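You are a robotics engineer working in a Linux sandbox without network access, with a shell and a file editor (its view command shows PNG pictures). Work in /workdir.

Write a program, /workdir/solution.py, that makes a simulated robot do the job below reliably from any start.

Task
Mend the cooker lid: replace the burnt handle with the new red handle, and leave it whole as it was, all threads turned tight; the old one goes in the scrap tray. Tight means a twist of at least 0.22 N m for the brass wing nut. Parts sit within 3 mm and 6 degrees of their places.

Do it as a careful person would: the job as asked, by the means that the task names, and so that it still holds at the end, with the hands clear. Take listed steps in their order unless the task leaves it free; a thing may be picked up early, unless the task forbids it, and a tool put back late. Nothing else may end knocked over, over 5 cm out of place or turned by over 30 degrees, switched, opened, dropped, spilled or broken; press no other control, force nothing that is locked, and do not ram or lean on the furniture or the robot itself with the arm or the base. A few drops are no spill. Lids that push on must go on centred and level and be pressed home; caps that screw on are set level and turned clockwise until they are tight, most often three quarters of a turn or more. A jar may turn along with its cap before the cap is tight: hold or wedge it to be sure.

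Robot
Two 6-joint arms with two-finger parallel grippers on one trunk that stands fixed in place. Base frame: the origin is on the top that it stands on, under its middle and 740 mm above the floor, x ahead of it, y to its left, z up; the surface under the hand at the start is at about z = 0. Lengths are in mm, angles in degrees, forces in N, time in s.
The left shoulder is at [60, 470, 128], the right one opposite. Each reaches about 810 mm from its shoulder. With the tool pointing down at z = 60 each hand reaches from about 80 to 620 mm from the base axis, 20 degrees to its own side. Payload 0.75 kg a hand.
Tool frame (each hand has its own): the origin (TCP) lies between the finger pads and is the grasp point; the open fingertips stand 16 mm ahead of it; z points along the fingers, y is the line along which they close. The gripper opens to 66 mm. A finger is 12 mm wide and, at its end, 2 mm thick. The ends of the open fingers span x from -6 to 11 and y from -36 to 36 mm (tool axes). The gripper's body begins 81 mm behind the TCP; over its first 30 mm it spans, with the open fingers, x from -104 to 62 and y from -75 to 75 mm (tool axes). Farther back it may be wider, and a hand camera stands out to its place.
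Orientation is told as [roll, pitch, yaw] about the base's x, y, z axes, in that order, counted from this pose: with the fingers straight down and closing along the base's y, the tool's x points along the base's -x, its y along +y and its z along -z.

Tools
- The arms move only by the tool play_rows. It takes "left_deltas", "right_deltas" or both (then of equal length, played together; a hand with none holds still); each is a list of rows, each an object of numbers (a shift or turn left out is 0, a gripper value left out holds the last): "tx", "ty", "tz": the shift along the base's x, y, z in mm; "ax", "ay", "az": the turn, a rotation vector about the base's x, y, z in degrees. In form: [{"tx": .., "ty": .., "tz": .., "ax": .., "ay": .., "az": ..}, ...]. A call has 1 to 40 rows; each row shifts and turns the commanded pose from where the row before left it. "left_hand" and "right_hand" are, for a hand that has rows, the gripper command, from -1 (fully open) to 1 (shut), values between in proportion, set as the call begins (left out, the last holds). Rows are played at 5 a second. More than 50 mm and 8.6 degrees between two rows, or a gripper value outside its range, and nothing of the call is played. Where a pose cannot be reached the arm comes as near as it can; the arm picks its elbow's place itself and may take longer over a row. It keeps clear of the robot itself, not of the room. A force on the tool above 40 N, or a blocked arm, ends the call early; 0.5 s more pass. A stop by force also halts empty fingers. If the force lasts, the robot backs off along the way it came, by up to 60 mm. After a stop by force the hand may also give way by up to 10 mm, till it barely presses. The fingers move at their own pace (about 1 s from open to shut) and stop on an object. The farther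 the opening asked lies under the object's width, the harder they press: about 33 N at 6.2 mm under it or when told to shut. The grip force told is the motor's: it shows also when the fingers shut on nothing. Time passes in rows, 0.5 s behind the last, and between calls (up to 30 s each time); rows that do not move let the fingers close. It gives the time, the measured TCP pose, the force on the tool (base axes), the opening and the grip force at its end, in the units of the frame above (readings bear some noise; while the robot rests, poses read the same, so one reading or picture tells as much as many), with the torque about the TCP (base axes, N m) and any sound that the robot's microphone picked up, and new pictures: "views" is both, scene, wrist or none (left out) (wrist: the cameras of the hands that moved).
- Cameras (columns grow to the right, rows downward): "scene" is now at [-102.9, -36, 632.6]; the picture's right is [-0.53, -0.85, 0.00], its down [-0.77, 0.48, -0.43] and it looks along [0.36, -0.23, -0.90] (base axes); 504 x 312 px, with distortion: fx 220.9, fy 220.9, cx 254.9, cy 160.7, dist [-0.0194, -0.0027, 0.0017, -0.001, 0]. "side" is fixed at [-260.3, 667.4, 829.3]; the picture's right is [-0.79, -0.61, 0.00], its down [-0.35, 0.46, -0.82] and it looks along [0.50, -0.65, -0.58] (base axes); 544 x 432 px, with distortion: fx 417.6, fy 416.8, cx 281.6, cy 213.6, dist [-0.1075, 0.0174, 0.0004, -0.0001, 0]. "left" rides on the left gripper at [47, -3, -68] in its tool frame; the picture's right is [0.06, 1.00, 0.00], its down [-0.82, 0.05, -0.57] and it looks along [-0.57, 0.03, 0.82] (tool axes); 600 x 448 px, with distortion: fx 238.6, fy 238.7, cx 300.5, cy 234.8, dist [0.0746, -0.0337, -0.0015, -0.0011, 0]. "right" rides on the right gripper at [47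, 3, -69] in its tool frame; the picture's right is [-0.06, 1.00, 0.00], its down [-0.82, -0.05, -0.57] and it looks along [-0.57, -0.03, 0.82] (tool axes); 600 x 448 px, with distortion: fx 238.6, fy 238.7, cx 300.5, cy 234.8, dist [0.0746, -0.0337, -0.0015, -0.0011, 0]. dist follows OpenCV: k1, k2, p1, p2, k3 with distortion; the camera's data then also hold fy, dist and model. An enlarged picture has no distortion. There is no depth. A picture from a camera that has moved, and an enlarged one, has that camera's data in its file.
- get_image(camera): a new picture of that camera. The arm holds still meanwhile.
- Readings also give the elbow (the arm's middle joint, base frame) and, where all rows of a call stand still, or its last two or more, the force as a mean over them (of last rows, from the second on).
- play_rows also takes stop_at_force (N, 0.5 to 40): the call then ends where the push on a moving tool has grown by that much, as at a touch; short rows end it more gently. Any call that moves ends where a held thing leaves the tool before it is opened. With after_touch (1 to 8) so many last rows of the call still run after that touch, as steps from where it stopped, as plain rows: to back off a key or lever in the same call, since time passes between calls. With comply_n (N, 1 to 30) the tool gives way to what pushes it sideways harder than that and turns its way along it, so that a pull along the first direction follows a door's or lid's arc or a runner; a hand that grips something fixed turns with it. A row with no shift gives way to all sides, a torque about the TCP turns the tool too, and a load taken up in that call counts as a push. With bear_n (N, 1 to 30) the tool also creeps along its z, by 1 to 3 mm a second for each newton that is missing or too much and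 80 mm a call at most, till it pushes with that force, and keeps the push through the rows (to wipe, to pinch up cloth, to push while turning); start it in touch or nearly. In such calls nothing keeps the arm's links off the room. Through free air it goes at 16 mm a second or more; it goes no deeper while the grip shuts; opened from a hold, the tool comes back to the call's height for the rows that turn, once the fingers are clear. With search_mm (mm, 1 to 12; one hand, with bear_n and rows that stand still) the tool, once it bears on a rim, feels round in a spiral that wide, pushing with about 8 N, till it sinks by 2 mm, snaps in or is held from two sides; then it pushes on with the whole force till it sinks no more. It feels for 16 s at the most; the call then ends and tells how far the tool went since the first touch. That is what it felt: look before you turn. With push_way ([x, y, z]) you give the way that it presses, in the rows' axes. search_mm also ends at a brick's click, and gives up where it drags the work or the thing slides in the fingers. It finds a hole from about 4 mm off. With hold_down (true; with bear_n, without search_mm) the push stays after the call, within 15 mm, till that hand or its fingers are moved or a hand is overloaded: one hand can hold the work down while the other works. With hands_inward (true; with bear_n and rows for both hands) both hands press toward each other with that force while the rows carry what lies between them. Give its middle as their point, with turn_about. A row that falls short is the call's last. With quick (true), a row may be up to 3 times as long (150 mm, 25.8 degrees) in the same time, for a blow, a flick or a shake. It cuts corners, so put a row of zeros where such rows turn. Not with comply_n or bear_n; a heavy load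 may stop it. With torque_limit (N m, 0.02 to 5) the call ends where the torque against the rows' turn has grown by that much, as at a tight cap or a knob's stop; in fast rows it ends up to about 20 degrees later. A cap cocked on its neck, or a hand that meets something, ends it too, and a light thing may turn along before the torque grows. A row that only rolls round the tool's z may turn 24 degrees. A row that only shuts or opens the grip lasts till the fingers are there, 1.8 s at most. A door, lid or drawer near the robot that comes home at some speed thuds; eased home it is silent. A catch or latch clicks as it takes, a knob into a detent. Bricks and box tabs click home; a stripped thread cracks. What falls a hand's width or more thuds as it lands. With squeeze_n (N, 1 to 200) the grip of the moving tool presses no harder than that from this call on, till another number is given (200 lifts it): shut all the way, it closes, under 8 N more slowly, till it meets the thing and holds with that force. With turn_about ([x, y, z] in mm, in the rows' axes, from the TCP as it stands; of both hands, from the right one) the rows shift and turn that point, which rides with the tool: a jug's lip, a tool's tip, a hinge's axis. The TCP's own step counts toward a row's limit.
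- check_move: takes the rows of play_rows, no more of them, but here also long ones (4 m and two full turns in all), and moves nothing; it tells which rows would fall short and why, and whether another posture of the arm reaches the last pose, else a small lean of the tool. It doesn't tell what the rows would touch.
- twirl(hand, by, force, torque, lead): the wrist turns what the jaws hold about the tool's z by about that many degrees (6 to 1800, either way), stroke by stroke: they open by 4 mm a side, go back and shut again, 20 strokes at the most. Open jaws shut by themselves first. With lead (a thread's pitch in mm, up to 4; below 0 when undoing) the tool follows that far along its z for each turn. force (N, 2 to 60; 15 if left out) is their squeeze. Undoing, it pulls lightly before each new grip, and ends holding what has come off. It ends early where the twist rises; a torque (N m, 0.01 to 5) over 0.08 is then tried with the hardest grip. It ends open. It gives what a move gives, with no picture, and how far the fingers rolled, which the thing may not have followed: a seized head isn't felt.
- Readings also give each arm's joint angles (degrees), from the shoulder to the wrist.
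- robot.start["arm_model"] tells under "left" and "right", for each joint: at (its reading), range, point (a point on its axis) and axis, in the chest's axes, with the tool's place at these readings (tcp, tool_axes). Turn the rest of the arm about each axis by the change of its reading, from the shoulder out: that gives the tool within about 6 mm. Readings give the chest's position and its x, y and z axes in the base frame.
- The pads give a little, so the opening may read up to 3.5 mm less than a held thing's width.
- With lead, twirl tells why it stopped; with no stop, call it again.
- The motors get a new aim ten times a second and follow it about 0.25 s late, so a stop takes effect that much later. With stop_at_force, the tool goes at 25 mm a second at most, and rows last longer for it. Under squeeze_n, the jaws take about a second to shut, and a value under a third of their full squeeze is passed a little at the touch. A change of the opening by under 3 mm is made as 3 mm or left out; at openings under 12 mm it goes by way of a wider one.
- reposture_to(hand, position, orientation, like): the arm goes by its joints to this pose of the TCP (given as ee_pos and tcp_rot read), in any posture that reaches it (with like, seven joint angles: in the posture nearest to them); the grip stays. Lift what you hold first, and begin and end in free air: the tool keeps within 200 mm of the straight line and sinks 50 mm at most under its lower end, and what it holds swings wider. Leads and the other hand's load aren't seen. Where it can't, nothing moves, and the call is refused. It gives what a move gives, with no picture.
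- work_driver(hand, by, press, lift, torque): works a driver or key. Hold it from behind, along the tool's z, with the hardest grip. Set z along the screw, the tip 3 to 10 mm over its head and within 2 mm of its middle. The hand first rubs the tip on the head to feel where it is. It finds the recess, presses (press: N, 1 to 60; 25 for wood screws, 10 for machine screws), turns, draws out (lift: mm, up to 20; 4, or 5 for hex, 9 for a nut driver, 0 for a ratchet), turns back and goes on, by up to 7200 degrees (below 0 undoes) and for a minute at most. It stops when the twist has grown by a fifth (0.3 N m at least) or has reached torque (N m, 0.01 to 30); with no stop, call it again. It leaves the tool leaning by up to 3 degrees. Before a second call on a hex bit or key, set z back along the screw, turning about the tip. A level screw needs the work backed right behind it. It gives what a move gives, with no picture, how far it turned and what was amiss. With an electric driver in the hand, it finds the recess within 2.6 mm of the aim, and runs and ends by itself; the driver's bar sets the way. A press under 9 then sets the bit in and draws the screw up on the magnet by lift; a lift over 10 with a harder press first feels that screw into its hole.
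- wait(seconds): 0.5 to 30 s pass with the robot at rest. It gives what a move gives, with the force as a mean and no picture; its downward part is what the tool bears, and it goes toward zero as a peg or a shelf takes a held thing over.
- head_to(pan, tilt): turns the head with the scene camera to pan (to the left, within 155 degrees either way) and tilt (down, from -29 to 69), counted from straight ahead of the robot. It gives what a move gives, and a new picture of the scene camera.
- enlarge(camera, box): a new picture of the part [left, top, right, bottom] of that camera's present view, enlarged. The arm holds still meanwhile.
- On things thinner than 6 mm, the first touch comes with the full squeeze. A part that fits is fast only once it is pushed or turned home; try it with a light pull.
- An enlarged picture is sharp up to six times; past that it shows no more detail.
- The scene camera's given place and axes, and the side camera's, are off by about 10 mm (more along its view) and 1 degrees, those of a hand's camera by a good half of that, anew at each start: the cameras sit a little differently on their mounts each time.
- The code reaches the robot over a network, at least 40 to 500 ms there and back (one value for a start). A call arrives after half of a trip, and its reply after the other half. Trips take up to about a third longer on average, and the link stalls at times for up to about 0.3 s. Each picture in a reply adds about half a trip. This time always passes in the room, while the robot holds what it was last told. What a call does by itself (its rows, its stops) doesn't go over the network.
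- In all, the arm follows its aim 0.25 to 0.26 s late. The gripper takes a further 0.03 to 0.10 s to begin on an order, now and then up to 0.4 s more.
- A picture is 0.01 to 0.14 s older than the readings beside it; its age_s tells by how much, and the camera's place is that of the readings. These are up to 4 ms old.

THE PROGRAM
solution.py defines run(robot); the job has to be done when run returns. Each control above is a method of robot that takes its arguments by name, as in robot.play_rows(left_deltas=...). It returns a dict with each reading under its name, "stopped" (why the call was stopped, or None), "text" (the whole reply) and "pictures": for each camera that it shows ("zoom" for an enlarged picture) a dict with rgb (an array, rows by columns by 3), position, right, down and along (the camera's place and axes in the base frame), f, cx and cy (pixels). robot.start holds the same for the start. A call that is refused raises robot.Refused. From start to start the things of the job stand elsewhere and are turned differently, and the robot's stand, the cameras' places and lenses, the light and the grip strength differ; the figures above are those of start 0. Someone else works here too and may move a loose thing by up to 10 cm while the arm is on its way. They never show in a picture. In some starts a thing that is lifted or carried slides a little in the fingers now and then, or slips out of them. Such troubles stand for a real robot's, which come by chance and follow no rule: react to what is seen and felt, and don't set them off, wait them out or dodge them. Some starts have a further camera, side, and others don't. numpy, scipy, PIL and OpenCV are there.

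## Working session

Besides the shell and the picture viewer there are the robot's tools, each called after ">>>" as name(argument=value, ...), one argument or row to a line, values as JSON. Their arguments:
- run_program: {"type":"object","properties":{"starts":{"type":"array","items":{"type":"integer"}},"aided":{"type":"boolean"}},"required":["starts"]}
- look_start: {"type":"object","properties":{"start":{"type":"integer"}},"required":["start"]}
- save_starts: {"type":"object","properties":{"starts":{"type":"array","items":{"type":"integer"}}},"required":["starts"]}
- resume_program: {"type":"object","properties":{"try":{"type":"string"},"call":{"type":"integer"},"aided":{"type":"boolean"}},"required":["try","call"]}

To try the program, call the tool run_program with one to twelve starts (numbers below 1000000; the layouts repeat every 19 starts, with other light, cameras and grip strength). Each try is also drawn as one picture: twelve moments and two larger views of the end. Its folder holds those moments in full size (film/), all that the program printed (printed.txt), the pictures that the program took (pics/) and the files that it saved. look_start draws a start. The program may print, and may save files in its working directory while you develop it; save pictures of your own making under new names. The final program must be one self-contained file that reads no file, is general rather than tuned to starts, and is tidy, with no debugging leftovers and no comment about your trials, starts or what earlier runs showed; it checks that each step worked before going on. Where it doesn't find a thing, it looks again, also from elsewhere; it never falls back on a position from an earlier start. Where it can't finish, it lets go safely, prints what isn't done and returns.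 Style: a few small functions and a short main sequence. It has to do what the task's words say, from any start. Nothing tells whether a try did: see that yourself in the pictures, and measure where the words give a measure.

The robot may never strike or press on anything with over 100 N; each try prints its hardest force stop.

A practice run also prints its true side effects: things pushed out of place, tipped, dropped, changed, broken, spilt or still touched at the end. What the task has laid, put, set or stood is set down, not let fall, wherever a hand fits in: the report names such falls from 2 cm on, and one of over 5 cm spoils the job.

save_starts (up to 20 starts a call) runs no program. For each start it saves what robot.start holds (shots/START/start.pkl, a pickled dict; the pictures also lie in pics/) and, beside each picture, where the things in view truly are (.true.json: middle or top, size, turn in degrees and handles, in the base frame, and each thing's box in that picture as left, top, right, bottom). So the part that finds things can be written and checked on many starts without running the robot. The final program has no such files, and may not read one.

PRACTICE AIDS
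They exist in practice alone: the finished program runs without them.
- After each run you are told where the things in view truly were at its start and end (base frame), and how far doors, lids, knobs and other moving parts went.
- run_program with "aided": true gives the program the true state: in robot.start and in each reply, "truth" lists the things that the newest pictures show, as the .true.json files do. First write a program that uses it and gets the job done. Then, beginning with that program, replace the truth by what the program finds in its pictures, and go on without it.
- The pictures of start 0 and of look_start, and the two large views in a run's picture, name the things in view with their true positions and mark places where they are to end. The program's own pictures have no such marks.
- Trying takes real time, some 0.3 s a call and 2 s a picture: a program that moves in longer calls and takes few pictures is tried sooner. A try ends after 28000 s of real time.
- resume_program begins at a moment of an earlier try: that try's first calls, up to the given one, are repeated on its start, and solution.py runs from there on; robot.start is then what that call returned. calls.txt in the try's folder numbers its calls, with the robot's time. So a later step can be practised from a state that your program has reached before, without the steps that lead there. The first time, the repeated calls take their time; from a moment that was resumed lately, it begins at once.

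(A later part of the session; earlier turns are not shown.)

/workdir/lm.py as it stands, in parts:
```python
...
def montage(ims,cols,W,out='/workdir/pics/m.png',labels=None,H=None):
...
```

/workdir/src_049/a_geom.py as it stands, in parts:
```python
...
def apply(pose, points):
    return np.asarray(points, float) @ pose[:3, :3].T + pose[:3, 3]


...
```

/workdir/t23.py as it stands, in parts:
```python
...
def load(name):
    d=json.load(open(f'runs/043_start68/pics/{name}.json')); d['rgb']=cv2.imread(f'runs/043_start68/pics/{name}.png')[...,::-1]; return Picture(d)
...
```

>>> run_program(
  starts=[70,71,72,73,74,75,76,77,78,79,80,81],
)

```text
start 70: the program ran to its end; ended at 1604 s after 897 calls; force stops 1, the hardest at 40 N; side effects: none; picture: runs/049_start70/film.png
truly, at the start (base frame, mm): red handle middle [205.0, -239.0, 8.0], turned 5.0 degrees; brass wing nut middle [300.0, 75.0, 76.0], turned -90.0 degrees; brass wing nut middle [300.0, 15.0, 76.0], turned -90.0 degrees; burnt handle middle [300.0, -2.0, 58.0], turned -90.0 degrees; scrap top [439.0, -268.0, 4.0], turned -89.0 degrees; leaflet middle [555.0, 146.0, 133.0], turned -86.0 degrees; scrap tray middle [439.0, -268.0, 15.0], turned -89.0 degrees
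truly, at the end (base frame, mm): red handle middle [300.0, -2.0, 58.0], turned -90.0 degrees; brass wing nut middle [300.0, 75.0, 76.0], turned -92.0 degrees; brass wing nut middle [300.0, 15.0, 76.0], turned 78.0 degrees; burnt handle middle [439.0, -268.0, 12.0], turned -89.0 degrees; scrap top [439.0, -268.0, 4.0], turned -89.0 degrees; scrap tray middle [439.0, -268.0, 15.0], turned -89.0 degrees
Trouble: the left arm was stopped (stopped in row 7 (left hand): the force on the tool passed its limit at 40 N (the readings are from after the stop); the commanded pose is now the measured one).
Trouble: the left arm was stopped (stopped in row 3 (left hand): the held thing left the tool; the commanded pose is now the measured one).

start 71: the program ran to its end; ended at 1278 s after 872 calls; force stops 0; side effects: none; picture: runs/049_start71/film.png
truly, at the start (base frame, mm): red handle middle [40.0, -148.0, 8.0], turned -17.0 degrees; brass wing nut middle [350.0, 75.0, 76.0], turned -90.0 degrees; brass wing nut middle [350.0, 15.0, 76.0], turned -90.0 degrees; burnt handle middle [350.0, -2.0, 58.0], turned -90.0 degrees; scrap top [356.0, -182.0, 4.0], turned 75.0 degrees; scrap tray middle [356.0, -182.0, 15.0], turned 75.0 degrees; leaflet middle [588.0, 261.0, 133.0], turned -85.0 degrees
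truly, at the end (base frame, mm): red handle middle [350.0, -2.0, 58.0], turned -90.0 degrees; brass wing nut middle [350.0, 75.0, 76.0], turned 101.0 degrees; brass wing nut middle [350.0, 15.0, 76.0], turned 84.0 degrees; burnt handle middle [353.0, -186.0, 12.0], turned -105.0 degrees; scrap top [356.0, -182.0, 4.0], turned 75.0 degrees; leaflet middle [588.0, 261.0, 133.0], turned -85.0 degrees; scrap tray middle [356.0, -182.0, 15.0], turned 75.0 degrees

start 72: the program ran to its end; ended at 1518 s after 920 calls; force stops 0; side effects: none; picture: runs/049_start72/film.png
truly, at the start (base frame, mm): red handle middle [109.0, -238.0, 8.0], turned -101.0 degrees; brass wing nut middle [350.0, -25.0, 76.0], turned -90.0 degrees; brass wing nut middle [350.0, -85.0, 76.0], turned -90.0 degrees; burnt handle middle [350.0, -102.0, 58.0], turned -90.0 degrees; scrap top [335.0, -297.0, 4.0], turned 96.0 degrees; scrap tray middle [335.0, -297.0, 15.0], turned 96.0 degrees; leaflet middle [636.0, 135.0, 133.0], turned -87.0 degrees
truly, at the end (base frame, mm): red handle middle [350.0, -103.0, 58.0], turned -90.0 degrees; brass wing nut middle [350.0, -25.0, 76.0], turned -147.0 degrees; brass wing nut middle [350.0, -85.0, 76.0], turned -176.0 degrees; burnt handle middle [337.0, -308.0, 12.0], turned -85.0 degrees; scrap top [335.0, -297.0, 4.0], turned 96.0 degrees; scrap tray middle [335.0, -297.0, 15.0], turned 96.0 degrees
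Trouble: the fingers miss the inner wing nut.

start 73: the program ran to its end; ended at 1360 s after 941 calls; force stops 0; side effects: none; picture: runs/049_start73/film.png
truly, at the start (base frame, mm): red handle middle [143.0, -164.0, 8.0], turned 110.0 degrees; brass wing nut middle [350.0, 25.0, 76.0], turned -90.0 degrees; brass wing nut middle [350.0, -35.0, 76.0], turned -90.0 degrees; burnt handle middle [350.0, -52.0, 58.0], turned -90.0 degrees; scrap top [293.0, -283.0, 4.0], turned -84.0 degrees; leaflet middle [624.0, 30.0, 133.0], turned -96.0 degrees; scrap tray middle [293.0, -283.0, 15.0], turned -84.0 degrees
truly, at the end (base frame, mm): red handle middle [351.0, -52.0, 58.0], turned -90.0 degrees; brass wing nut middle [350.0, 25.0, 76.0], turned -71.0 degrees; brass wing nut middle [350.0, -35.0, 76.0], turned -176.0 degrees; burnt handle middle [292.0, -285.0, 12.0], turned -85.0 degrees; scrap top [295.0, -283.0, 4.0], turned -85.0 degrees; scrap tray middle [295.0, -283.0, 15.0], turned -85.0 degrees
Trouble: the red handle has slipped out of the fingers.
Trouble: the red handle has slipped out of the fingers.

start 74: the program ran to its end; ended at 1341 s after 866 calls; force stops 0; side effects: none; picture: runs/049_start74/film.png
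truly, at the start (base frame, mm): red handle middle [229.0, -234.0, 8.0], turned 54.0 degrees; brass wing nut middle [300.0, 75.0, 76.0], turned -90.0 degrees; brass wing nut middle [300.0, 15.0, 76.0], turned -90.0 degrees; burnt handle middle [300.0, -2.0, 58.0], turned -90.0 degrees; scrap top [448.0, -236.0, 4.0], turned -103.0 degrees; scrap tray middle [448.0, -236.0, 15.0], turned -103.0 degrees; leaflet middle [556.0, 138.0, 133.0], turned -94.0 degrees
truly, at the end (base frame, mm): red handle middle [300.0, -3.0, 58.0], turned -90.0 degrees; brass wing nut middle [300.0, 75.0, 76.0], turned 115.0 degrees; brass wing nut middle [300.0, 15.0, 76.0], turned 133.0 degrees; burnt handle middle [448.0, -238.0, 12.0], turned -103.0 degrees; scrap top [448.0, -236.0, 4.0], turned -103.0 degrees; scrap tray middle [448.0, -236.0, 15.0], turned -103.0 degrees

start 75: the program ran to its end; ended at 1327 s after 864 calls; force stops 0; side effects: none; picture: runs/049_start75/film.png
truly, at the start (base frame, mm): red handle middle [191.0, -185.0, 8.0], turned -87.0 degrees; brass wing nut middle [350.0, 175.0, 76.0], turned -90.0 degrees; brass wing nut middle [350.0, 115.0, 76.0], turned -90.0 degrees; burnt handle middle [350.0, 98.0, 58.0], turned -90.0 degrees; scrap top [415.0, -77.0, 4.0], turned -55.0 degrees; scrap tray middle [415.0, -77.0, 15.0], turned -55.0 degrees; leaflet middle [642.0, 337.0, 133.0], turned -84.0 degrees
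truly, at the end (base frame, mm): red handle middle [351.0, 98.0, 58.0], turned -90.0 degrees; brass wing nut middle [350.0, 175.0, 76.0], turned 100.0 degrees; brass wing nut middle [350.0, 115.0, 76.0], turned 87.0 degrees; burnt handle middle [414.0, -76.0, 12.0], turned -54.0 degrees; scrap top [416.0, -76.0, 4.0], turned -55.0 degrees; leaflet middle [642.0, 337.0, 133.0], turned -84.0 degrees

start 76: the program ran to its end; ended at 1231 s after 812 calls; force stops 0; side effects: none; picture: runs/049_start76/film.png
truly, at the start (base frame, mm): red handle middle [64.0, -147.0, 8.0], turned -57.0 degrees; brass wing nut middle [250.0, -75.0, 76.0], turned -90.0 degrees; brass wing nut middle [250.0, -135.0, 76.0], turned -90.0 degrees; burnt handle middle [250.0, -152.0, 58.0], turned -90.0 degrees; scrap top [331.0, -407.0, 4.0], turned -81.0 degrees; scrap tray middle [331.0, -407.0, 15.0], turned -81.0 degrees
truly, at the end (base frame, mm): red handle middle [250.0, -152.0, 58.0], turned -90.0 degrees; brass wing nut middle [250.0, -75.0, 76.0], turned -131.0 degrees; brass wing nut middle [250.0, -135.0, 76.0], turned -143.0 degrees; burnt handle middle [329.0, -407.0, 12.0], turned -81.0 degrees; scrap top [331.0, -407.0, 4.0], turned -81.0 degrees; scrap tray middle [331.0, -407.0, 15.0], turned -81.0 degrees

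start 77: the program ran to its end; ended at 1375 s after 890 calls; force stops 1, the hardest at 54 N; side effects: none; picture: runs/049_start77/film.png
truly, at the start (base frame, mm): red handle middle [135.0, -194.0, 8.0], turned -180.0 degrees; brass wing nut middle [350.0, -75.0, 76.0], turned -90.0 degrees; brass wing nut middle [350.0, -135.0, 76.0], turned -90.0 degrees; burnt handle middle [350.0, -152.0, 58.0], turned -90.0 degrees; scrap top [349.0, -359.0, 4.0], turned -16.0 degrees; scrap tray middle [349.0, -359.0, 15.0], turned -16.0 degrees
truly, at the end (base frame, mm): red handle middle [350.0, -152.0, 58.0], turned -90.0 degrees; brass wing nut middle [350.0, -75.0, 76.0], turned -151.0 degrees; brass wing nut middle [350.0, -135.0, 76.0], turned -168.0 degrees; burnt handle middle [347.0, -360.0, 12.0], turned 165.0 degrees; scrap top [349.0, -359.0, 4.0], turned -16.0 degrees; scrap tray middle [349.0, -359.0, 15.0], turned -16.0 degrees
Trouble: the inner wing nut has slipped out of the fingers.

start 78: the program ran to its end; ended at 1294 s after 860 calls; force stops 0; side effects: none; picture: runs/049_start78/film.png
truly, at the start (base frame, mm): red handle middle [104.0, -109.0, 8.0], turned 108.0 degrees; brass wing nut middle [350.0, 75.0, 76.0], turned -90.0 degrees; brass wing nut middle [350.0, 15.0, 76.0], turned -90.0 degrees; burnt handle middle [350.0, -2.0, 58.0], turned -90.0 degrees; scrap top [342.0, -209.0, 4.0], turned 120.0 degrees; scrap tray middle [342.0, -209.0, 15.0], turned 120.0 degrees; leaflet middle [632.0, 60.0, 133.0], turned -96.0 degrees
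truly, at the end (base frame, mm): red handle middle [350.0, -2.0, 58.0], turned -90.0 degrees; brass wing nut middle [350.0, 75.0, 76.0], turned 99.0 degrees; brass wing nut middle [350.0, 15.0, 76.0], turned 69.0 degrees; burnt handle middle [342.0, -210.0, 12.0], turned -60.0 degrees; scrap top [342.0, -209.0, 4.0], turned 120.0 degrees; scrap tray middle [342.0, -209.0, 15.0], turned 120.0 degrees

start 79: the program ran to its end; ended at 1276 s after 891 calls; force stops 0; side effects: none; picture: runs/049_start79/film.png
truly, at the start (base frame, mm): red handle middle [74.0, -169.0, 8.0], turned -38.0 degrees; brass wing nut middle [250.0, 25.0, 76.0], turned -90.0 degrees; brass wing nut middle [250.0, -35.0, 76.0], turned -90.0 degrees; burnt handle middle [250.0, -52.0, 58.0], turned -90.0 degrees; scrap top [340.0, -245.0, 4.0], turned 78.0 degrees; scrap tray middle [340.0, -245.0, 15.0], turned 78.0 degrees; leaflet middle [523.0, 151.0, 133.0], turned -90.0 degrees
truly, at the end (base frame, mm): red handle middle [250.0, -52.0, 58.0], turned -90.0 degrees; brass wing nut middle [250.0, 25.0, 76.0], turned 83.0 degrees; brass wing nut middle [250.0, -35.0, 76.0], turned -152.0 degrees; burnt handle middle [339.0, -247.0, 12.0], turned -102.0 degrees; scrap top [340.0, -245.0, 4.0], turned 78.0 degrees; scrap tray middle [340.0, -245.0, 15.0], turned 78.0 degrees
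Trouble: the outer wing nut is not where it should be.

start 80: the program ran to its end; ended at 1586 s after 866 calls; force stops 0; side effects: none; picture: runs/049_start80/film.png
truly, at the start (base frame, mm): red handle middle [46.0, -197.0, 8.0], turned -133.0 degrees; brass wing nut middle [300.0, 125.0, 76.0], turned -90.0 degrees; brass wing nut middle [300.0, 65.0, 76.0], turned -90.0 degrees; burnt handle middle [300.0, 48.0, 58.0], turned -90.0 degrees; scrap top [345.0, -180.0, 4.0], turned -85.0 degrees; scrap tray middle [345.0, -180.0, 15.0], turned -85.0 degrees; leaflet middle [546.0, 61.0, 133.0], turned -91.0 degrees
truly, at the end (base frame, mm): red handle middle [301.0, 48.0, 58.0], turned -90.0 degrees; brass wing nut middle [300.0, 125.0, 76.0], turned 95.0 degrees; brass wing nut middle [300.0, 65.0, 76.0], turned 69.0 degrees; burnt handle middle [344.0, -192.0, 12.0], turned -85.0 degrees; scrap top [345.0, -180.0, 4.0], turned -85.0 degrees; scrap tray middle [345.0, -180.0, 15.0], turned -85.0 degrees

start 81: the program ran to its end; ended at 1261 s after 868 calls; force stops 0; side effects: none; picture: runs/049_start81/film.png
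truly, at the start (base frame, mm): red handle middle [143.0, -200.0, 8.0], turned -58.0 degrees; brass wing nut middle [300.0, 25.0, 76.0], turned -90.0 degrees; brass wing nut middle [300.0, -35.0, 76.0], turned -90.0 degrees; burnt handle middle [300.0, -52.0, 58.0], turned -90.0 degrees; scrap top [411.0, -313.0, 4.0], turned -112.0 degrees; scrap tray middle [411.0, -313.0, 15.0], turned -112.0 degrees; leaflet middle [584.0, 225.0, 133.0], turned -90.0 degrees
truly, at the end (base frame, mm): red handle middle [300.0, -52.0, 58.0], turned -90.0 degrees; brass wing nut middle [300.0, 25.0, 76.0], turned -89.0 degrees; brass wing nut middle [300.0, -35.0, 76.0], turned -162.0 degrees; burnt handle middle [412.0, -314.0, 12.0], turned -112.0 degrees; scrap top [411.0, -313.0, 4.0], turned -112.0 degrees; scrap tray middle [411.0, -313.0, 15.0], turned -112.0 degrees; leaflet middle [584.0, 225.0, 133.0], turned -90.0 degrees
```

```bash
cd /workdir; cmp solution.py final_049.py && echo same; for s in 70 77; do echo == $s; ls runs/049_start$s; cat runs/049_start$s/printed.txt; grep -n -i "stop" runs/049_start$s/calls.txt | head; ls runs/049_start$s/pics | wc -l; ls runs/049_start$s/pics | head -6; done
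```

```text
same
== 70
calls.txt
film
film.png
pics
printed.txt
solution.py
Trouble: the left arm was stopped (stopped in row 7 (left hand): the force on the tool passed its limit at 40 N (the readings are from after the stop); the commanded pose is now the measured one).
Trouble: the left arm was stopped (stopped in row 3 (left hand): the held thing left the tool; the commanded pose is now the measured one).
412
000_left.json
000_left.png
000_right.json
000_right.png
000_scene.json
000_scene.png
== 77
calls.txt
film
film.png
pics
printed.txt
solution.py
Trouble: the inner wing nut has slipped out of the fingers.
416
000_left.json
000_left.png
000_right.json
000_right.png
000_scene.json
000_scene.png
```

View /workdir/runs/049_start70/film.png

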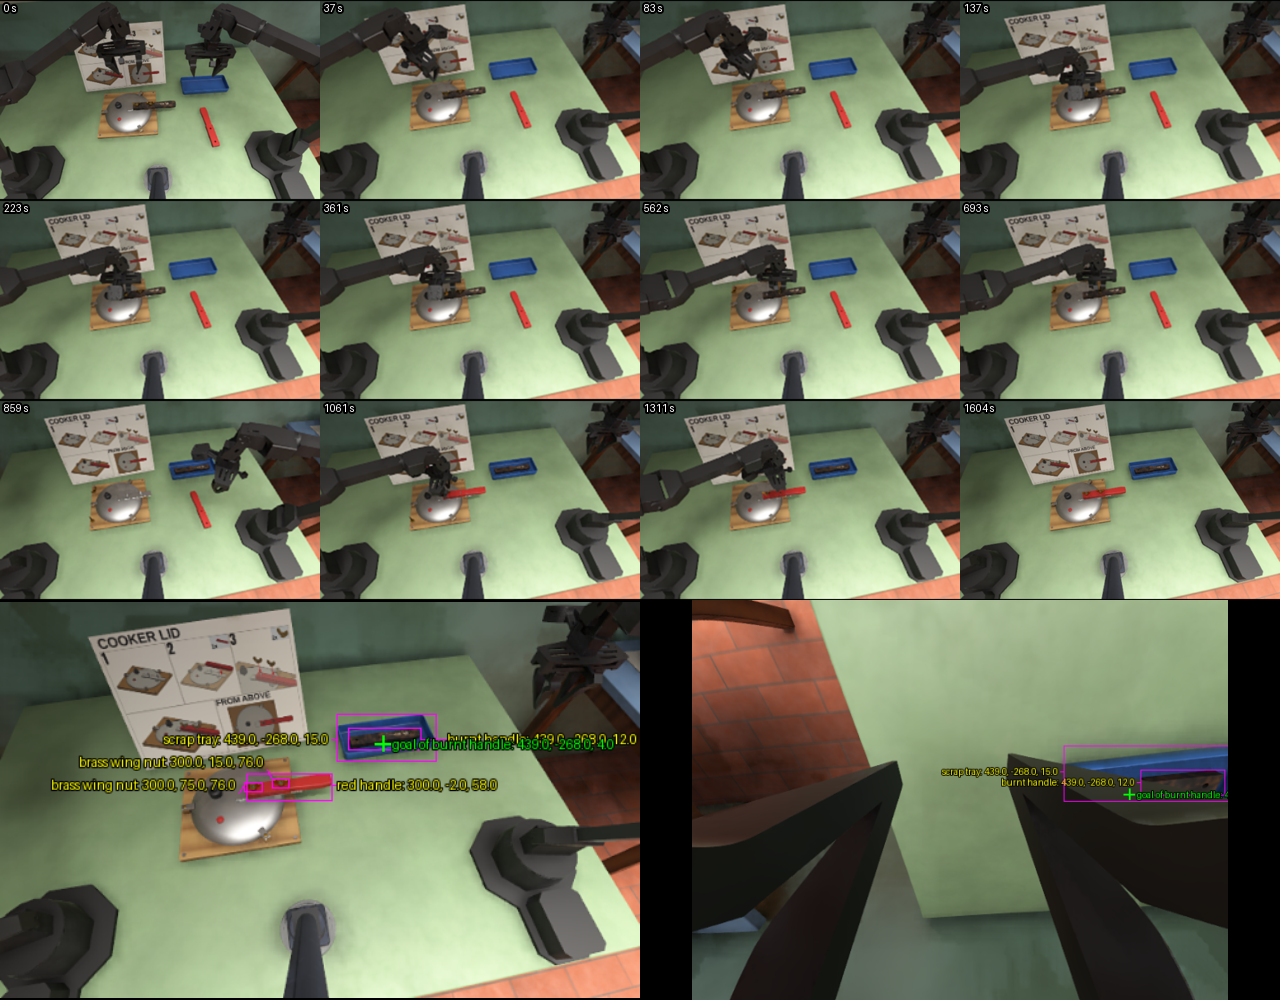

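```bash
cd /workdir && cat > t28.py <<'EOF'
import sys,json,glob,re,numpy as np
d=sys.argv[1]
calls=[l.split() for l in open(d+'/calls.txt')]
P=sorted(glob.glob(d+'/pics/*.json'))
print(json.load(open(P[20])).keys(), P[20], P[21], P[-1])
# whole-view pictures taken from high up: lock-ons and searches
for p in P:
    j=json.load(open(p))
    if re.search(r'_(left|right)\.json',p) and j['position'][2]>235: print(p.split('/')[-1],np.round(j['position']))
EOF
python3 t28.py runs/049_start70; python3 t28.py runs/049_start77; sed -n 1,3p runs/049_start70/calls.txt
```

```text
dict_keys(['position', 'right', 'down', 'along', 'f', 'cx', 'cy', 'age_s']) runs/049_start70/pics/058_zoom.json runs/049_start70/pics/079_left.json runs/049_start70/pics/953_zoom.json
000_left.json [295.  90. 312.]
000_right.json [ 257. -180.  312.]
028_left.json [278. 158. 279.]
079_left.json [274. 161. 277.]
486_right.json [ 382. -304.  268.]
489_right.json [ 382. -304.  268.]
543_right.json [ 163. -297.  266.]
dict_keys(['position', 'right', 'down', 'along', 'f', 'cx', 'cy', 'age_s']) runs/049_start77/pics/055_zoom.json runs/049_start77/pics/069_right.json runs/049_start77/pics/942_zoom.json
000_left.json [255. 467. 395.]
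000_right.json [ 248. -294.  400.]
026_right.json [ 265. -153.  246.]
069_right.json [ 249. -164.  243.]
077_right.json [ 266. -162.  256.]
470_right.json [ 286. -379.  267.]
473_right.json [ 286. -379.  267.]
528_right.json [ 114. -259.  266.]
1 0.9 s reposture_to
2 3.3 s reposture_to
3 4.3 s reposture_to
```

```bash
cd /workdir && cat > t29.py <<'EOF'
import sys,glob,cv2,json,numpy as np
from lm import montage
d=sys.argv[1]; a,b=int(sys.argv[2]),int(sys.argv[3]); ims=[];lab=[]
for p in sorted(glob.glob(d+'/pics/*.png')):
    n=int(p.split('/')[-1].split('_')[0])
    if a<=n<=b:
        ims.append((255*(cv2.imread(p)[:,:,::-1]/255)**0.8).astype(np.uint8)); lab.append(p.split('/')[-1][:-4]); print(lab[-1],np.round(json.load(open(p[:-4]+'.json'))['position'],1))
montage(ims,int(sys.argv[4]),int(sys.argv[5]),out=sys.argv[6],labels=lab)
EOF
python3 t29.py runs/049_start70 28 100 4 400 pics/m70.png; sed -n 22,80p runs/049_start70/calls.txt | tr '\n' ';'; echo;  python3 t29.py runs/049_start77 26 100 4 400 pics/m77.png; sed -n 22,80p runs/049_start77/calls.txt | tr '\n' ';'
```

```text
028_left [277.9 157.5 278.6]
035_left [300.8 126.8 186.4]
036_zoom [300.8 126.9 186.3]
043_left [301.9 126.  188.9]
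044_zoom [302.  126.  188.7]
052_left [300.6 126.2 188.1]
053_zoom [300.6 126.2 188.2]
057_left [301.4 126.4 158.4]
058_zoom [301.4 126.4 158.2]
079_left [273.8 161.1 277.1]
086_left [300.9 125.6 188.9]
087_zoom [300.8 125.6 188.7]
094_left [349.1  89.7 187.5]
095_zoom [349.1  89.7 187.3]
22 33.6 s play_rows;23 34.9 s wait;24 35.2 s get_image;25 36.5 s reposture_to;26 39.0 s play_rows;27 40.5 s play_rows;28 41.9 s wait;29 42.2 s get_image;30 42.7 s enlarge;31 44.3 s play_rows;32 45.4 s reposture_to;33 46.7 s play_rows;34 48.1 s play_rows;35 49.5 s wait;36 49.8 s get_image;37 50.3 s enlarge;38 52.0 s play_rows;39 53.0 s reposture_to;40 54.3 s play_rows;41 55.8 s play_rows;42 57.2 s play_rows;43 58.6 s wait;44 59.0 s get_image;45 59.6 s enlarge;46 61.8 s play_rows;47 63.1 s wait;48 63.4 s get_image;49 64.0 s enlarge;50 65.6 s play_rows;51 66.9 s play_rows;52 68.2 s play_rows;53 69.5 s play_rows;54 70.8 s play_rows;55 72.7 s play_rows;56 74.9 s play_rows;57 76.7 s play_rows;58 78.0 s play_rows;59 79.3 s play_rows;60 80.4 s reposture_to;61 81.5 s reposture_to;62 83.1 s play_rows;63 84.4 s play_rows;64 85.7 s play_rows;65 87.0 s wait;66 87.4 s get_image;67 88.7 s reposture_to;68 91.2 s play_rows;69 92.7 s play_rows;70 94.0 s wait;71 94.4 s get_image;72 94.9 s enlarge;73 97.0 s play_rows;74 98.1 s reposture_to;75 101.1 s play_rows;76 102.6 s play_rows;77 103.9 s wait;78 104.3 s get_image;79 104.8 s enlarge;80 106.4 s play_rows;
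026_right [ 265.2 -153.1  246.5]
032_right [355.9 -24.8 186.8]
033_zoom [355.9 -24.8 186.7]
040_right [352.1 -24.4 182.6]
041_zoom [352.1 -24.4 182.5]
050_right [354.4 -24.3 184.2]
051_zoom [354.4 -24.2 184.2]
054_right [352.6 -23.8 152.6]
055_zoom [352.5 -23.8 152.5]
069_right [ 248.9 -163.9  242.6]
077_right [ 265.6 -162.5  255.5]
078_zoom [ 265.6 -162.5  255.7]
079_zoom [ 265.5 -162.4  255.8]
085_right [309.9 -97.  185. ]
086_zoom [309.9 -97.  184.9]
093_right [308.2 -96.6 185.2]
094_zoom [308.1 -96.6 185.1]
22 27.5 s play_rows;23 28.7 s wait;24 29.0 s get_image;25 30.0 s reposture_to;26 36.9 s play_rows;27 38.2 s play_rows;28 39.4 s wait;29 39.5 s get_image;30 39.7 s enlarge;31 41.0 s play_rows;32 41.9 s reposture_to;33 42.9 s play_rows;34 44.2 s play_rows;35 45.4 s wait;36 45.5 s get_image;37 45.7 s enlarge;38 47.0 s play_rows;39 47.9 s reposture_to;40 49.0 s play_rows;41 50.2 s play_rows;42 51.3 s play_rows;43 52.4 s wait;44 52.6 s get_image;45 52.8 s enlarge;46 54.7 s play_rows;47 55.9 s wait;48 56.0 s get_image;49 56.2 s enlarge;50 58.1 s play_rows;51 60.0 s play_rows;52 61.4 s play_rows;53 62.7 s play_rows;54 63.6 s reposture_to;55 64.4 s reposture_to;56 70.9 s play_rows;57 72.0 s play_rows;58 73.6 s play_rows;59 74.7 s wait;60 74.9 s get_image;61 75.9 s reposture_to;62 77.8 s play_rows;63 78.8 s play_rows;64 79.9 s play_rows;65 81.1 s wait;66 81.4 s get_image;67 82.2 s enlarge;68 83.1 s enlarge;69 84.7 s reposture_to;70 87.6 s play_rows;71 88.8 s play_rows;72 90.0 s wait;73 90.1 s get_image;74 90.3 s enlarge;75 91.6 s play_rows;76 92.5 s reposture_to;77 93.6 s play_rows;78 94.8 s play_rows;79 96.0 s wait;80 96.2 s get_image;
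```

View /workdir/pics/m70.png

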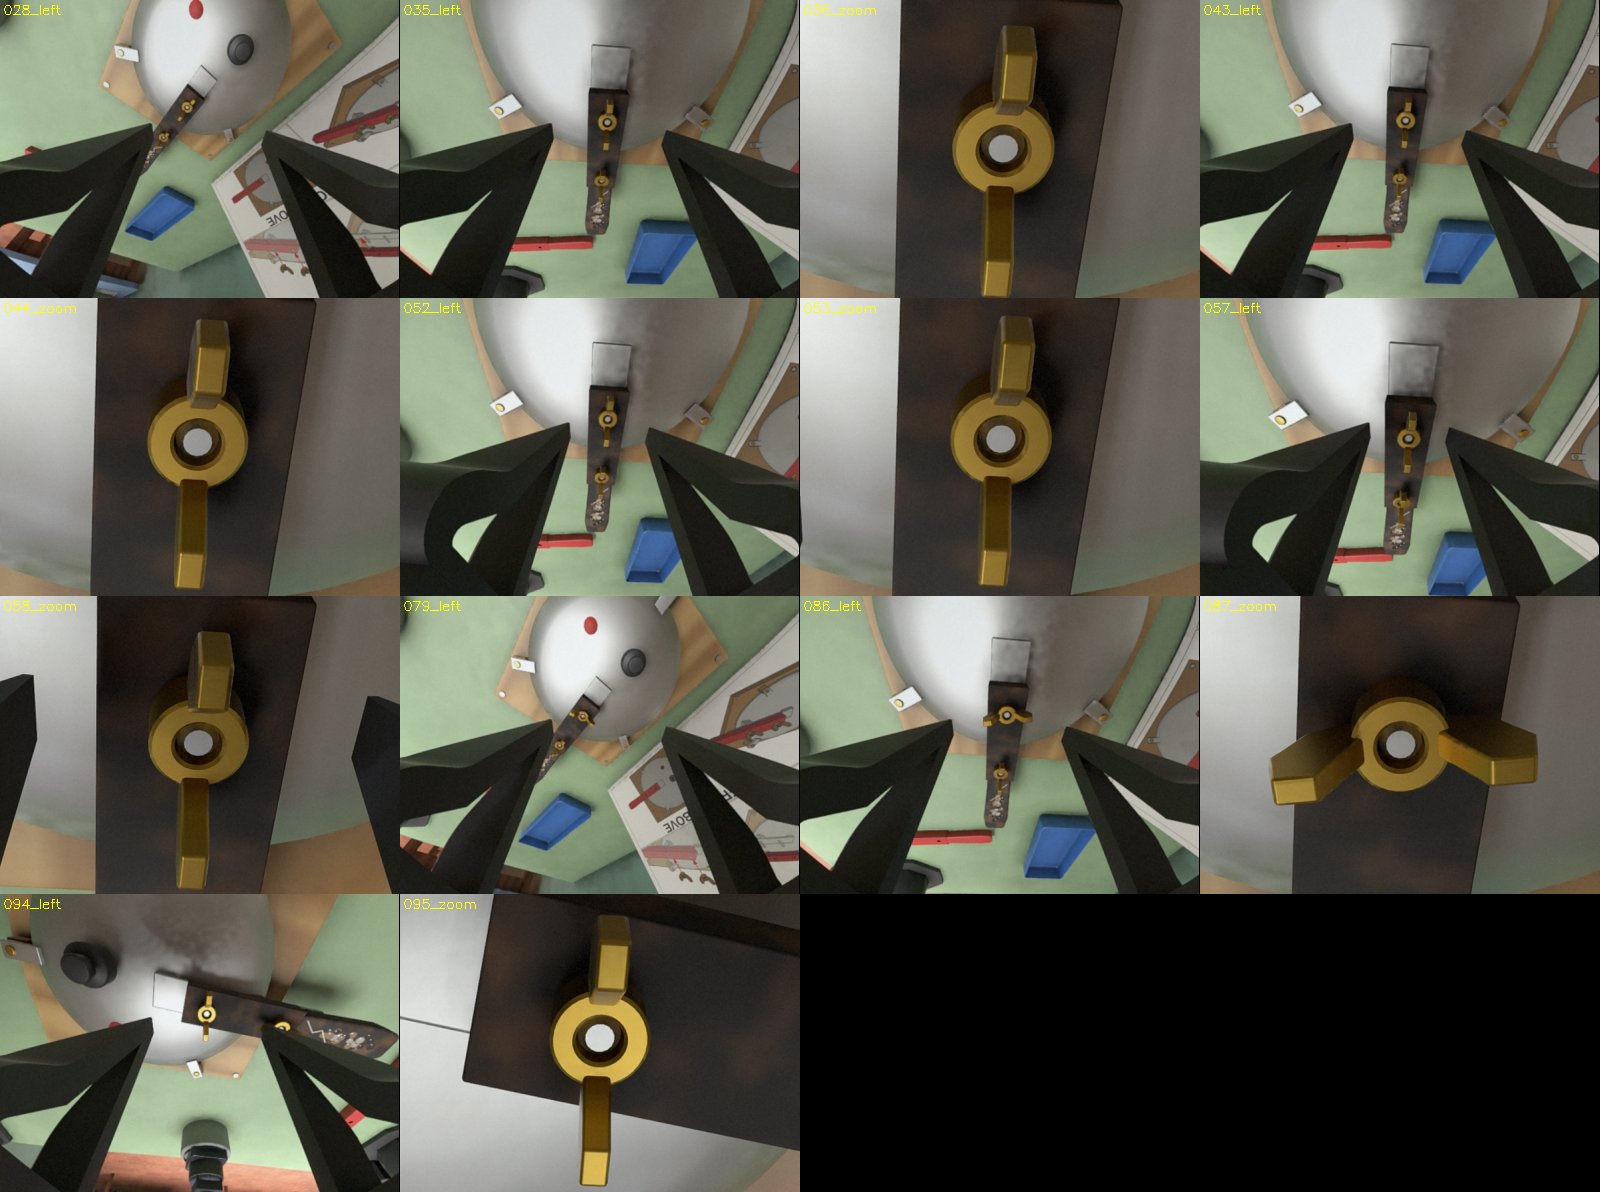

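View /workdir/pics/m77.png

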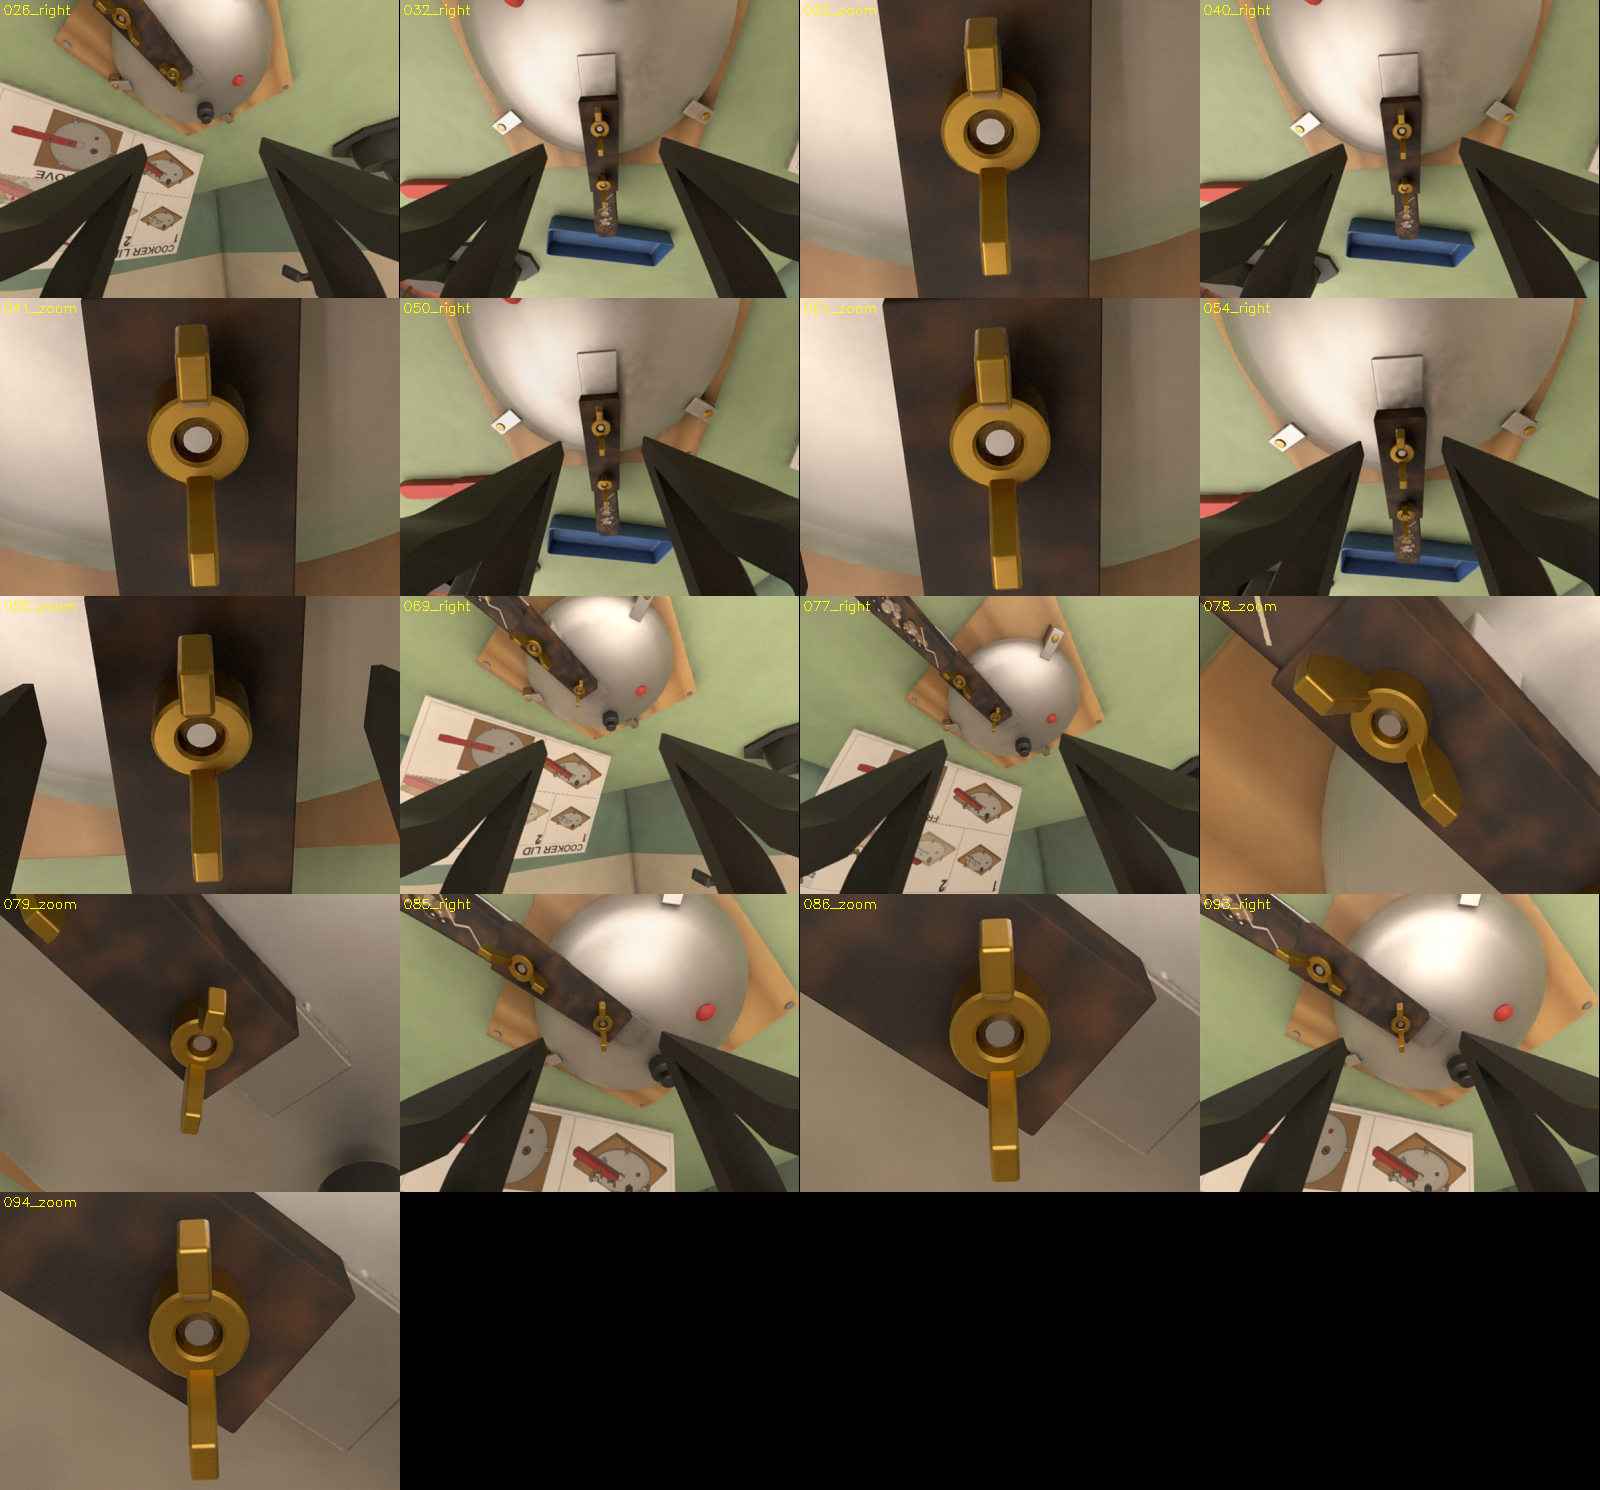

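```bash
cd /workdir && cat > solution.py <<'EOF'
import numpy as np
def run(robot):
    s=robot.start; side='left' if s['left_gripper_width']<20 else 'right'
    def show(tag,r):
        print(tag,np.round(r[side+'_ee_pos'],1),np.round(r[side+'_tcp_rot'],1),'F',r[side+'_wrist_force'],'T',r[side+'_torque'],'w',r[side+'_gripper_width'],'g',r[side+'_grasp_force'],r.get('stopped'))
    show('s',s); robot.enlarge(camera=side,box=[220,120,380,240+40])
    for k in range(14):
        r=robot.play_rows(**{side+'_deltas':[{'az':6}]}); show(k,r)
        if k%2: robot.enlarge(camera=side,box=[220,120,380,240+40])
        if r['stopped']: break
EOF
```

```text
(no output)
```

>>> resume_program(
  try="049_start70",
  call=55,
)

```text
start 70: the program ran to its end; ended at 92 s after 22 calls; force stops 0; side effects: pc nut0 is still touched; picture: runs/050_start70/film.png
truly, at the start (base frame, mm): red handle middle [205.0, -239.0, 8.0], turned 5.0 degrees; brass wing nut middle [300.0, 75.0, 76.0], turned -90.0 degrees; brass wing nut middle [300.0, 15.0, 76.0], turned -90.0 degrees; burnt handle middle [300.0, -2.0, 58.0], turned -90.0 degrees; scrap top [439.0, -268.0, 4.0], turned -89.0 degrees; leaflet middle [555.0, 146.0, 133.0], turned -86.0 degrees; scrap tray middle [439.0, -268.0, 15.0], turned -89.0 degrees
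truly, at the end (base frame, mm): red handle middle [205.0, -239.0, 8.0], turned 5.0 degrees; brass wing nut middle [300.0, 75.0, 76.0], turned -29.0 degrees; brass wing nut middle [300.0, 15.0, 76.0], turned -90.0 degrees; burnt handle middle [300.0, -2.0, 58.0], turned -90.0 degrees; scrap top [439.0, -268.0, 4.0], turned -89.0 degrees; leaflet middle [555.0, 146.0, 133.0], turned -86.0 degrees; scrap tray middle [439.0, -268.0, 15.0], turned -89.0 degrees
s [304.9  81.   85. ] [  0.2   2.9 -90.5] F [-1.5, -0.5, 0.5] T [0.02, -0.09, 0.0] w 12.7 g 32.7 None
0 [305.   81.5  85.1] [  0.5   3.1 -84.9] F [-1.3, 0.9, -0.8] T [-0.06, -0.01, -0.04] w 12.7 g 32.7 None
1 [305.1  81.7  85.4] [  0.7   3.3 -78.9] F [-1.8, 1.9, -2.3] T [-0.08, -0.13, 0.02] w 12.5 g 33.5 None
2 [305.2  81.7  85.4] [  0.8   3.2 -72.9] F [-1.0, 0.8, 0.4] T [-0.06, -0.08, -0.01] w 12.2 g 33.2 None
3 [305.1  82.2  85.5] [  1.1   3.3 -67.4] F [-2.5, 2.7, -1.2] T [-0.12, 0.0, -0.19] w 12.0 g 32.5 None
4 [305.1  82.2  85.6] [  1.1   3.3 -61.3] F [-2.2, 3.8, -0.8] T [-0.13, -0.09, -0.14] w 12.0 g 33.7 None
5 [305.1  82.2  85.6] [  1.4   3.3 -55.4] F [-1.2, 2.8, 0.3] T [-0.01, -0.17, -0.12] w 12.0 g 33.1 None
6 [305.1  82.2  85.6] [  1.6   3.2 -48.8] F [-2.1, 1.6, 0.0] T [-0.17, -0.09, -0.06] w 12.0 g 33.2 None
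7 [305.2  82.1  85.7] [  1.9   3.3 -43. ] F [-1.2, 2.9, -2.6] T [-0.18, -0.09, -0.07] w 12.0 g 33.0 None
8 [305.2  82.1  85.6] [  2.1   3.3 -37. ] F [-1.6, 3.5, 0.4] T [-0.04, 0.02, -0.07] w 12.0 g 32.9 None
9 [305.2  82.1  85.7] [  2.1   3.2 -31.2] F [-2.6, 3.6, -2.4] T [0.0, -0.15, -0.05] w 12.0 g 33.2 None
10 [305.2  82.1  85.6] [  2.3   3.1 -25. ] F [-1.6, 2.4, 0.8] T [-0.02, -0.16, -0.02] w 12.0 g 33.5 None
11 [305.2  82.2  85.6] [  2.6   2.9 -18.8] F [-0.4, 2.3, 0.7] T [-0.03, -0.04, -0.05] w 12.0 g 33.0 None
12 [305.2  82.2  85.6] [  2.7   2.8 -13. ] F [-0.1, 0.2, 2.6] T [-0.01, 0.03, -0.04] w 12.0 g 33.0 None
13 [305.2  82.2  85.6] [ 2.9  2.7 -7. ] F [-0.2, 1.4, -0.6] T [-0.01, 0.06, -0.08] w 12.0 g 32.8 None
```

>>> resume_program(
  try="049_start77",
  call=51,
)

```text
start 77: the program ran to its end; ended at 74 s after 22 calls; force stops 1, the hardest at 54 N; side effects: pc nut0 is still touched; picture: runs/051_start77/film.png
truly, at the start (base frame, mm): red handle middle [135.0, -194.0, 8.0], turned -180.0 degrees; brass wing nut middle [350.0, -75.0, 76.0], turned -90.0 degrees; brass wing nut middle [350.0, -135.0, 76.0], turned -90.0 degrees; burnt handle middle [350.0, -152.0, 58.0], turned -90.0 degrees; scrap top [349.0, -359.0, 4.0], turned -16.0 degrees; scrap tray middle [349.0, -359.0, 15.0], turned -16.0 degrees
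truly, at the end (base frame, mm): red handle middle [135.0, -194.0, 8.0], turned -180.0 degrees; brass wing nut middle [350.0, -75.0, 76.0], turned 100.0 degrees; brass wing nut middle [350.0, -135.0, 76.0], turned -90.0 degrees; burnt handle middle [350.0, -152.0, 58.0], turned -90.0 degrees; scrap top [349.0, -359.0, 4.0], turned -16.0 degrees; scrap tray middle [349.0, -359.0, 15.0], turned -16.0 degrees; leaflet middle [643.0, 40.0, 133.0], turned -75.0 degrees
s [347.2 -65.5  88.8] [  1.7  -1.5 -61.2] F [-0.7, 5.6, 0.4] T [0.15, -0.04, -0.01] w 0.0 g 18.8 stopped in row 6 (right hand): the force on the tool passed its limit at 54 N (the readings are from after the stop); the commanded pose is now the measured one
0 [345.9 -66.5  86.7] [  1.3  -1.8 -55.9] F [0.3, 5.5, 2.4] T [-0.06, 0.13, 0.0] w 0.0 g 18.9 None
1 [345.6 -66.7  86.3] [  1.1  -1.9 -50. ] F [-0.3, 6.2, 7.0] T [-0.08, 0.07, -0.02] w 0.0 g 19.0 None
2 [345.5 -66.7  86.3] [  0.9  -2.  -44.2] F [-1.3, 4.8, 2.9] T [-0.06, 0.03, -0.01] w 0.0 g 18.4 None
3 [345.  -66.7  85.3] [  0.9  -1.6 -37.9] F [-0.4, 5.4, 6.2] T [-0.15, 0.08, 0.0] w 0.0 g 18.7 None
4 [344.6 -66.8  84.8] [  0.8  -1.4 -32.1] F [-1.5, 2.6, 6.5] T [0.03, 0.03, -0.09] w 0.0 g 18.9 None
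5 [344.  -67.5  84.6] [  0.6  -1.1 -26.5] F [-3.1, -0.2, 6.8] T [0.08, -0.03, -0.11] w 0.0 g 18.7 None
6 [343.4 -68.4  84.8] [  0.3  -0.8 -20.5] F [-3.3, 0.7, 7.5] T [-0.04, 0.09, -0.12] w 0.0 g 19.0 None
7 [342.9 -69.2  84.7] [  0.5  -0.4 -14.6] F [-7.6, -5.1, 7.2] T [0.13, 0.02, -0.17] w 0.0 g 19.0 None
8 [342.5 -70.   84.8] [ 0.4 -0.4 -8.7] F [-7.9, -5.6, 7.5] T [0.12, 0.03, -0.19] w 0.0 g 18.6 None
9 [342.3 -70.9  84.7] [ 0.2 -0.1 -2.6] F [-10.3, -8.1, 7.1] T [0.06, 0.03, -0.13] w 0.0 g 18.7 None
10 [342.  -71.7  84.6] [0.6 0.5 3.2] F [-10.6, -10.4, 9.0] T [0.13, 0.04, -0.24] w 0.0 g 18.1 None
11 [342.1 -72.2  84.7] [0.7 0.7 9.3] F [-11.2, -12.1, 4.6] T [0.16, 0.11, -0.2] w 0.0 g 18.6 None
12 [342.1 -72.7  84.8] [ 0.8  0.8 15.7] F [-8.1, -6.0, 3.4] T [-0.21, 0.13, 0.01] w 0.0 g 18.7 None
13 [342.3 -71.8  84.9] [ 1.1  0.6 21.9] F [-6.4, -4.2, 1.3] T [-0.18, 0.13, 0.0] w 0.0 g 19.0 None
```

```bash
cd /workdir && cat > solution.py <<'EOF'
import numpy as np
from scipy.spatial.transform import Rotation as R
def run(robot):
    s=robot.start; side='left' if s['left_gripper_width']<20 else 'right'
    def show(tag,r):
        print(tag,np.round(r[side+'_ee_pos'],1),np.round(r[side+'_tcp_rot'],1),'F',r[side+'_wrist_force'],'T',r[side+'_torque'],'w',r[side+'_gripper_width'],'g',r[side+'_grasp_force'],r.get('stopped'))
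    up=R.from_euler('xyz',s[side+'_tcp_rot'],degrees=True).apply([0,0,1])
    show('s',s); robot.enlarge(camera=side,box=[240,180,360,290])
    for k in range(11):
        r=robot.play_rows(**{side+'_deltas':[dict(zip(('ax','ay','az'),(up*7.5).tolist()))]}); show(k,r)
        robot.enlarge(camera=side,box=[240,180,360,290])
        if r['stopped']: break
EOF
```

```text
(no output)
```

>>> resume_program(
  try="049_start77",
  call=50,
)

```text
start 77: the program ran to its end; ended at 71 s after 23 calls; force stops 0; side effects: pc nut0 is still touched; picture: runs/052_start77/film.png
truly, at the start (base frame, mm): red handle middle [135.0, -194.0, 8.0], turned -180.0 degrees; brass wing nut middle [350.0, -75.0, 76.0], turned -90.0 degrees; brass wing nut middle [350.0, -135.0, 76.0], turned -90.0 degrees; burnt handle middle [350.0, -152.0, 58.0], turned -90.0 degrees; scrap top [349.0, -359.0, 4.0], turned -16.0 degrees; scrap tray middle [349.0, -359.0, 15.0], turned -16.0 degrees
truly, at the end (base frame, mm): red handle middle [135.0, -194.0, 8.0], turned -180.0 degrees; brass wing nut middle [350.0, -75.0, 76.0], turned -31.0 degrees; brass wing nut middle [350.0, -135.0, 76.0], turned -90.0 degrees; burnt handle middle [350.0, -152.0, 58.0], turned -90.0 degrees; scrap top [349.0, -359.0, 4.0], turned -16.0 degrees; scrap tray middle [349.0, -359.0, 15.0], turned -16.0 degrees; leaflet middle [643.0, 40.0, 133.0], turned -75.0 degrees
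s [352.1 -73.5  86.8] [  2.9  -2.2 -91.7] F [1.4, 1.6, 0.8] T [-0.13, -0.04, 0.01] w 12.6 g 30.1 None
0 [352.2 -73.4  86.8] [  2.6  -2.5 -84.7] F [1.5, 2.1, 0.4] T [-0.11, 0.0, -0.08] w 12.6 g 29.6 None
1 [352.2 -73.3  86.8] [  2.1  -2.6 -77.3] F [-0.1, 0.2, -0.1] T [-0.05, -0.03, -0.01] w 12.3 g 29.2 None
2 [352.2 -73.4  86.8] [  1.5  -2.4 -69.9] F [1.2, 1.5, -0.4] T [-0.08, -0.06, -0.03] w 12.0 g 29.9 None
3 [352.2 -73.3  86.8] [  1.1  -2.6 -62.7] F [-0.3, -1.9, -3.8] T [0.1, -0.12, -0.12] w 12.0 g 30.1 None
4 [352.3 -73.4  86.8] [  0.6  -2.5 -54.8] F [-1.3, -1.1, -2.6] T [0.08, -0.19, -0.04] w 12.0 g 29.9 None
5 [352.3 -73.4  86.8] [  0.2  -2.5 -47.4] F [-0.6, -0.3, -3.3] T [0.09, -0.21, -0.02] w 12.0 g 29.9 None
6 [352.3 -73.5  86.8] [ -0.3  -2.4 -39.7] F [-0.1, -1.1, -5.5] T [0.18, -0.28, -0.05] w 12.0 g 30.1 None
7 [352.4 -73.5  86.8] [ -0.8  -2.2 -32.6] F [0.1, -0.5, -5.4] T [0.07, -0.2, -0.06] w 12.0 g 30.0 None
8 [352.4 -73.5  86.8] [ -1.3  -1.9 -24.7] F [0.3, -1.1, -4.7] T [0.06, -0.23, -0.02] w 12.0 g 30.3 None
9 [352.5 -73.5  86.8] [ -1.8  -1.6 -17.6] F [-0.4, -1.0, -5.0] T [0.05, -0.24, -0.03] w 12.0 g 30.2 None
10 [352.5 -73.5  86.8] [ -2.2  -1.2 -10. ] F [1.2, -0.3, -4.2] T [0.1, -0.27, 0.0] w 12.0 g 30.1 None
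```

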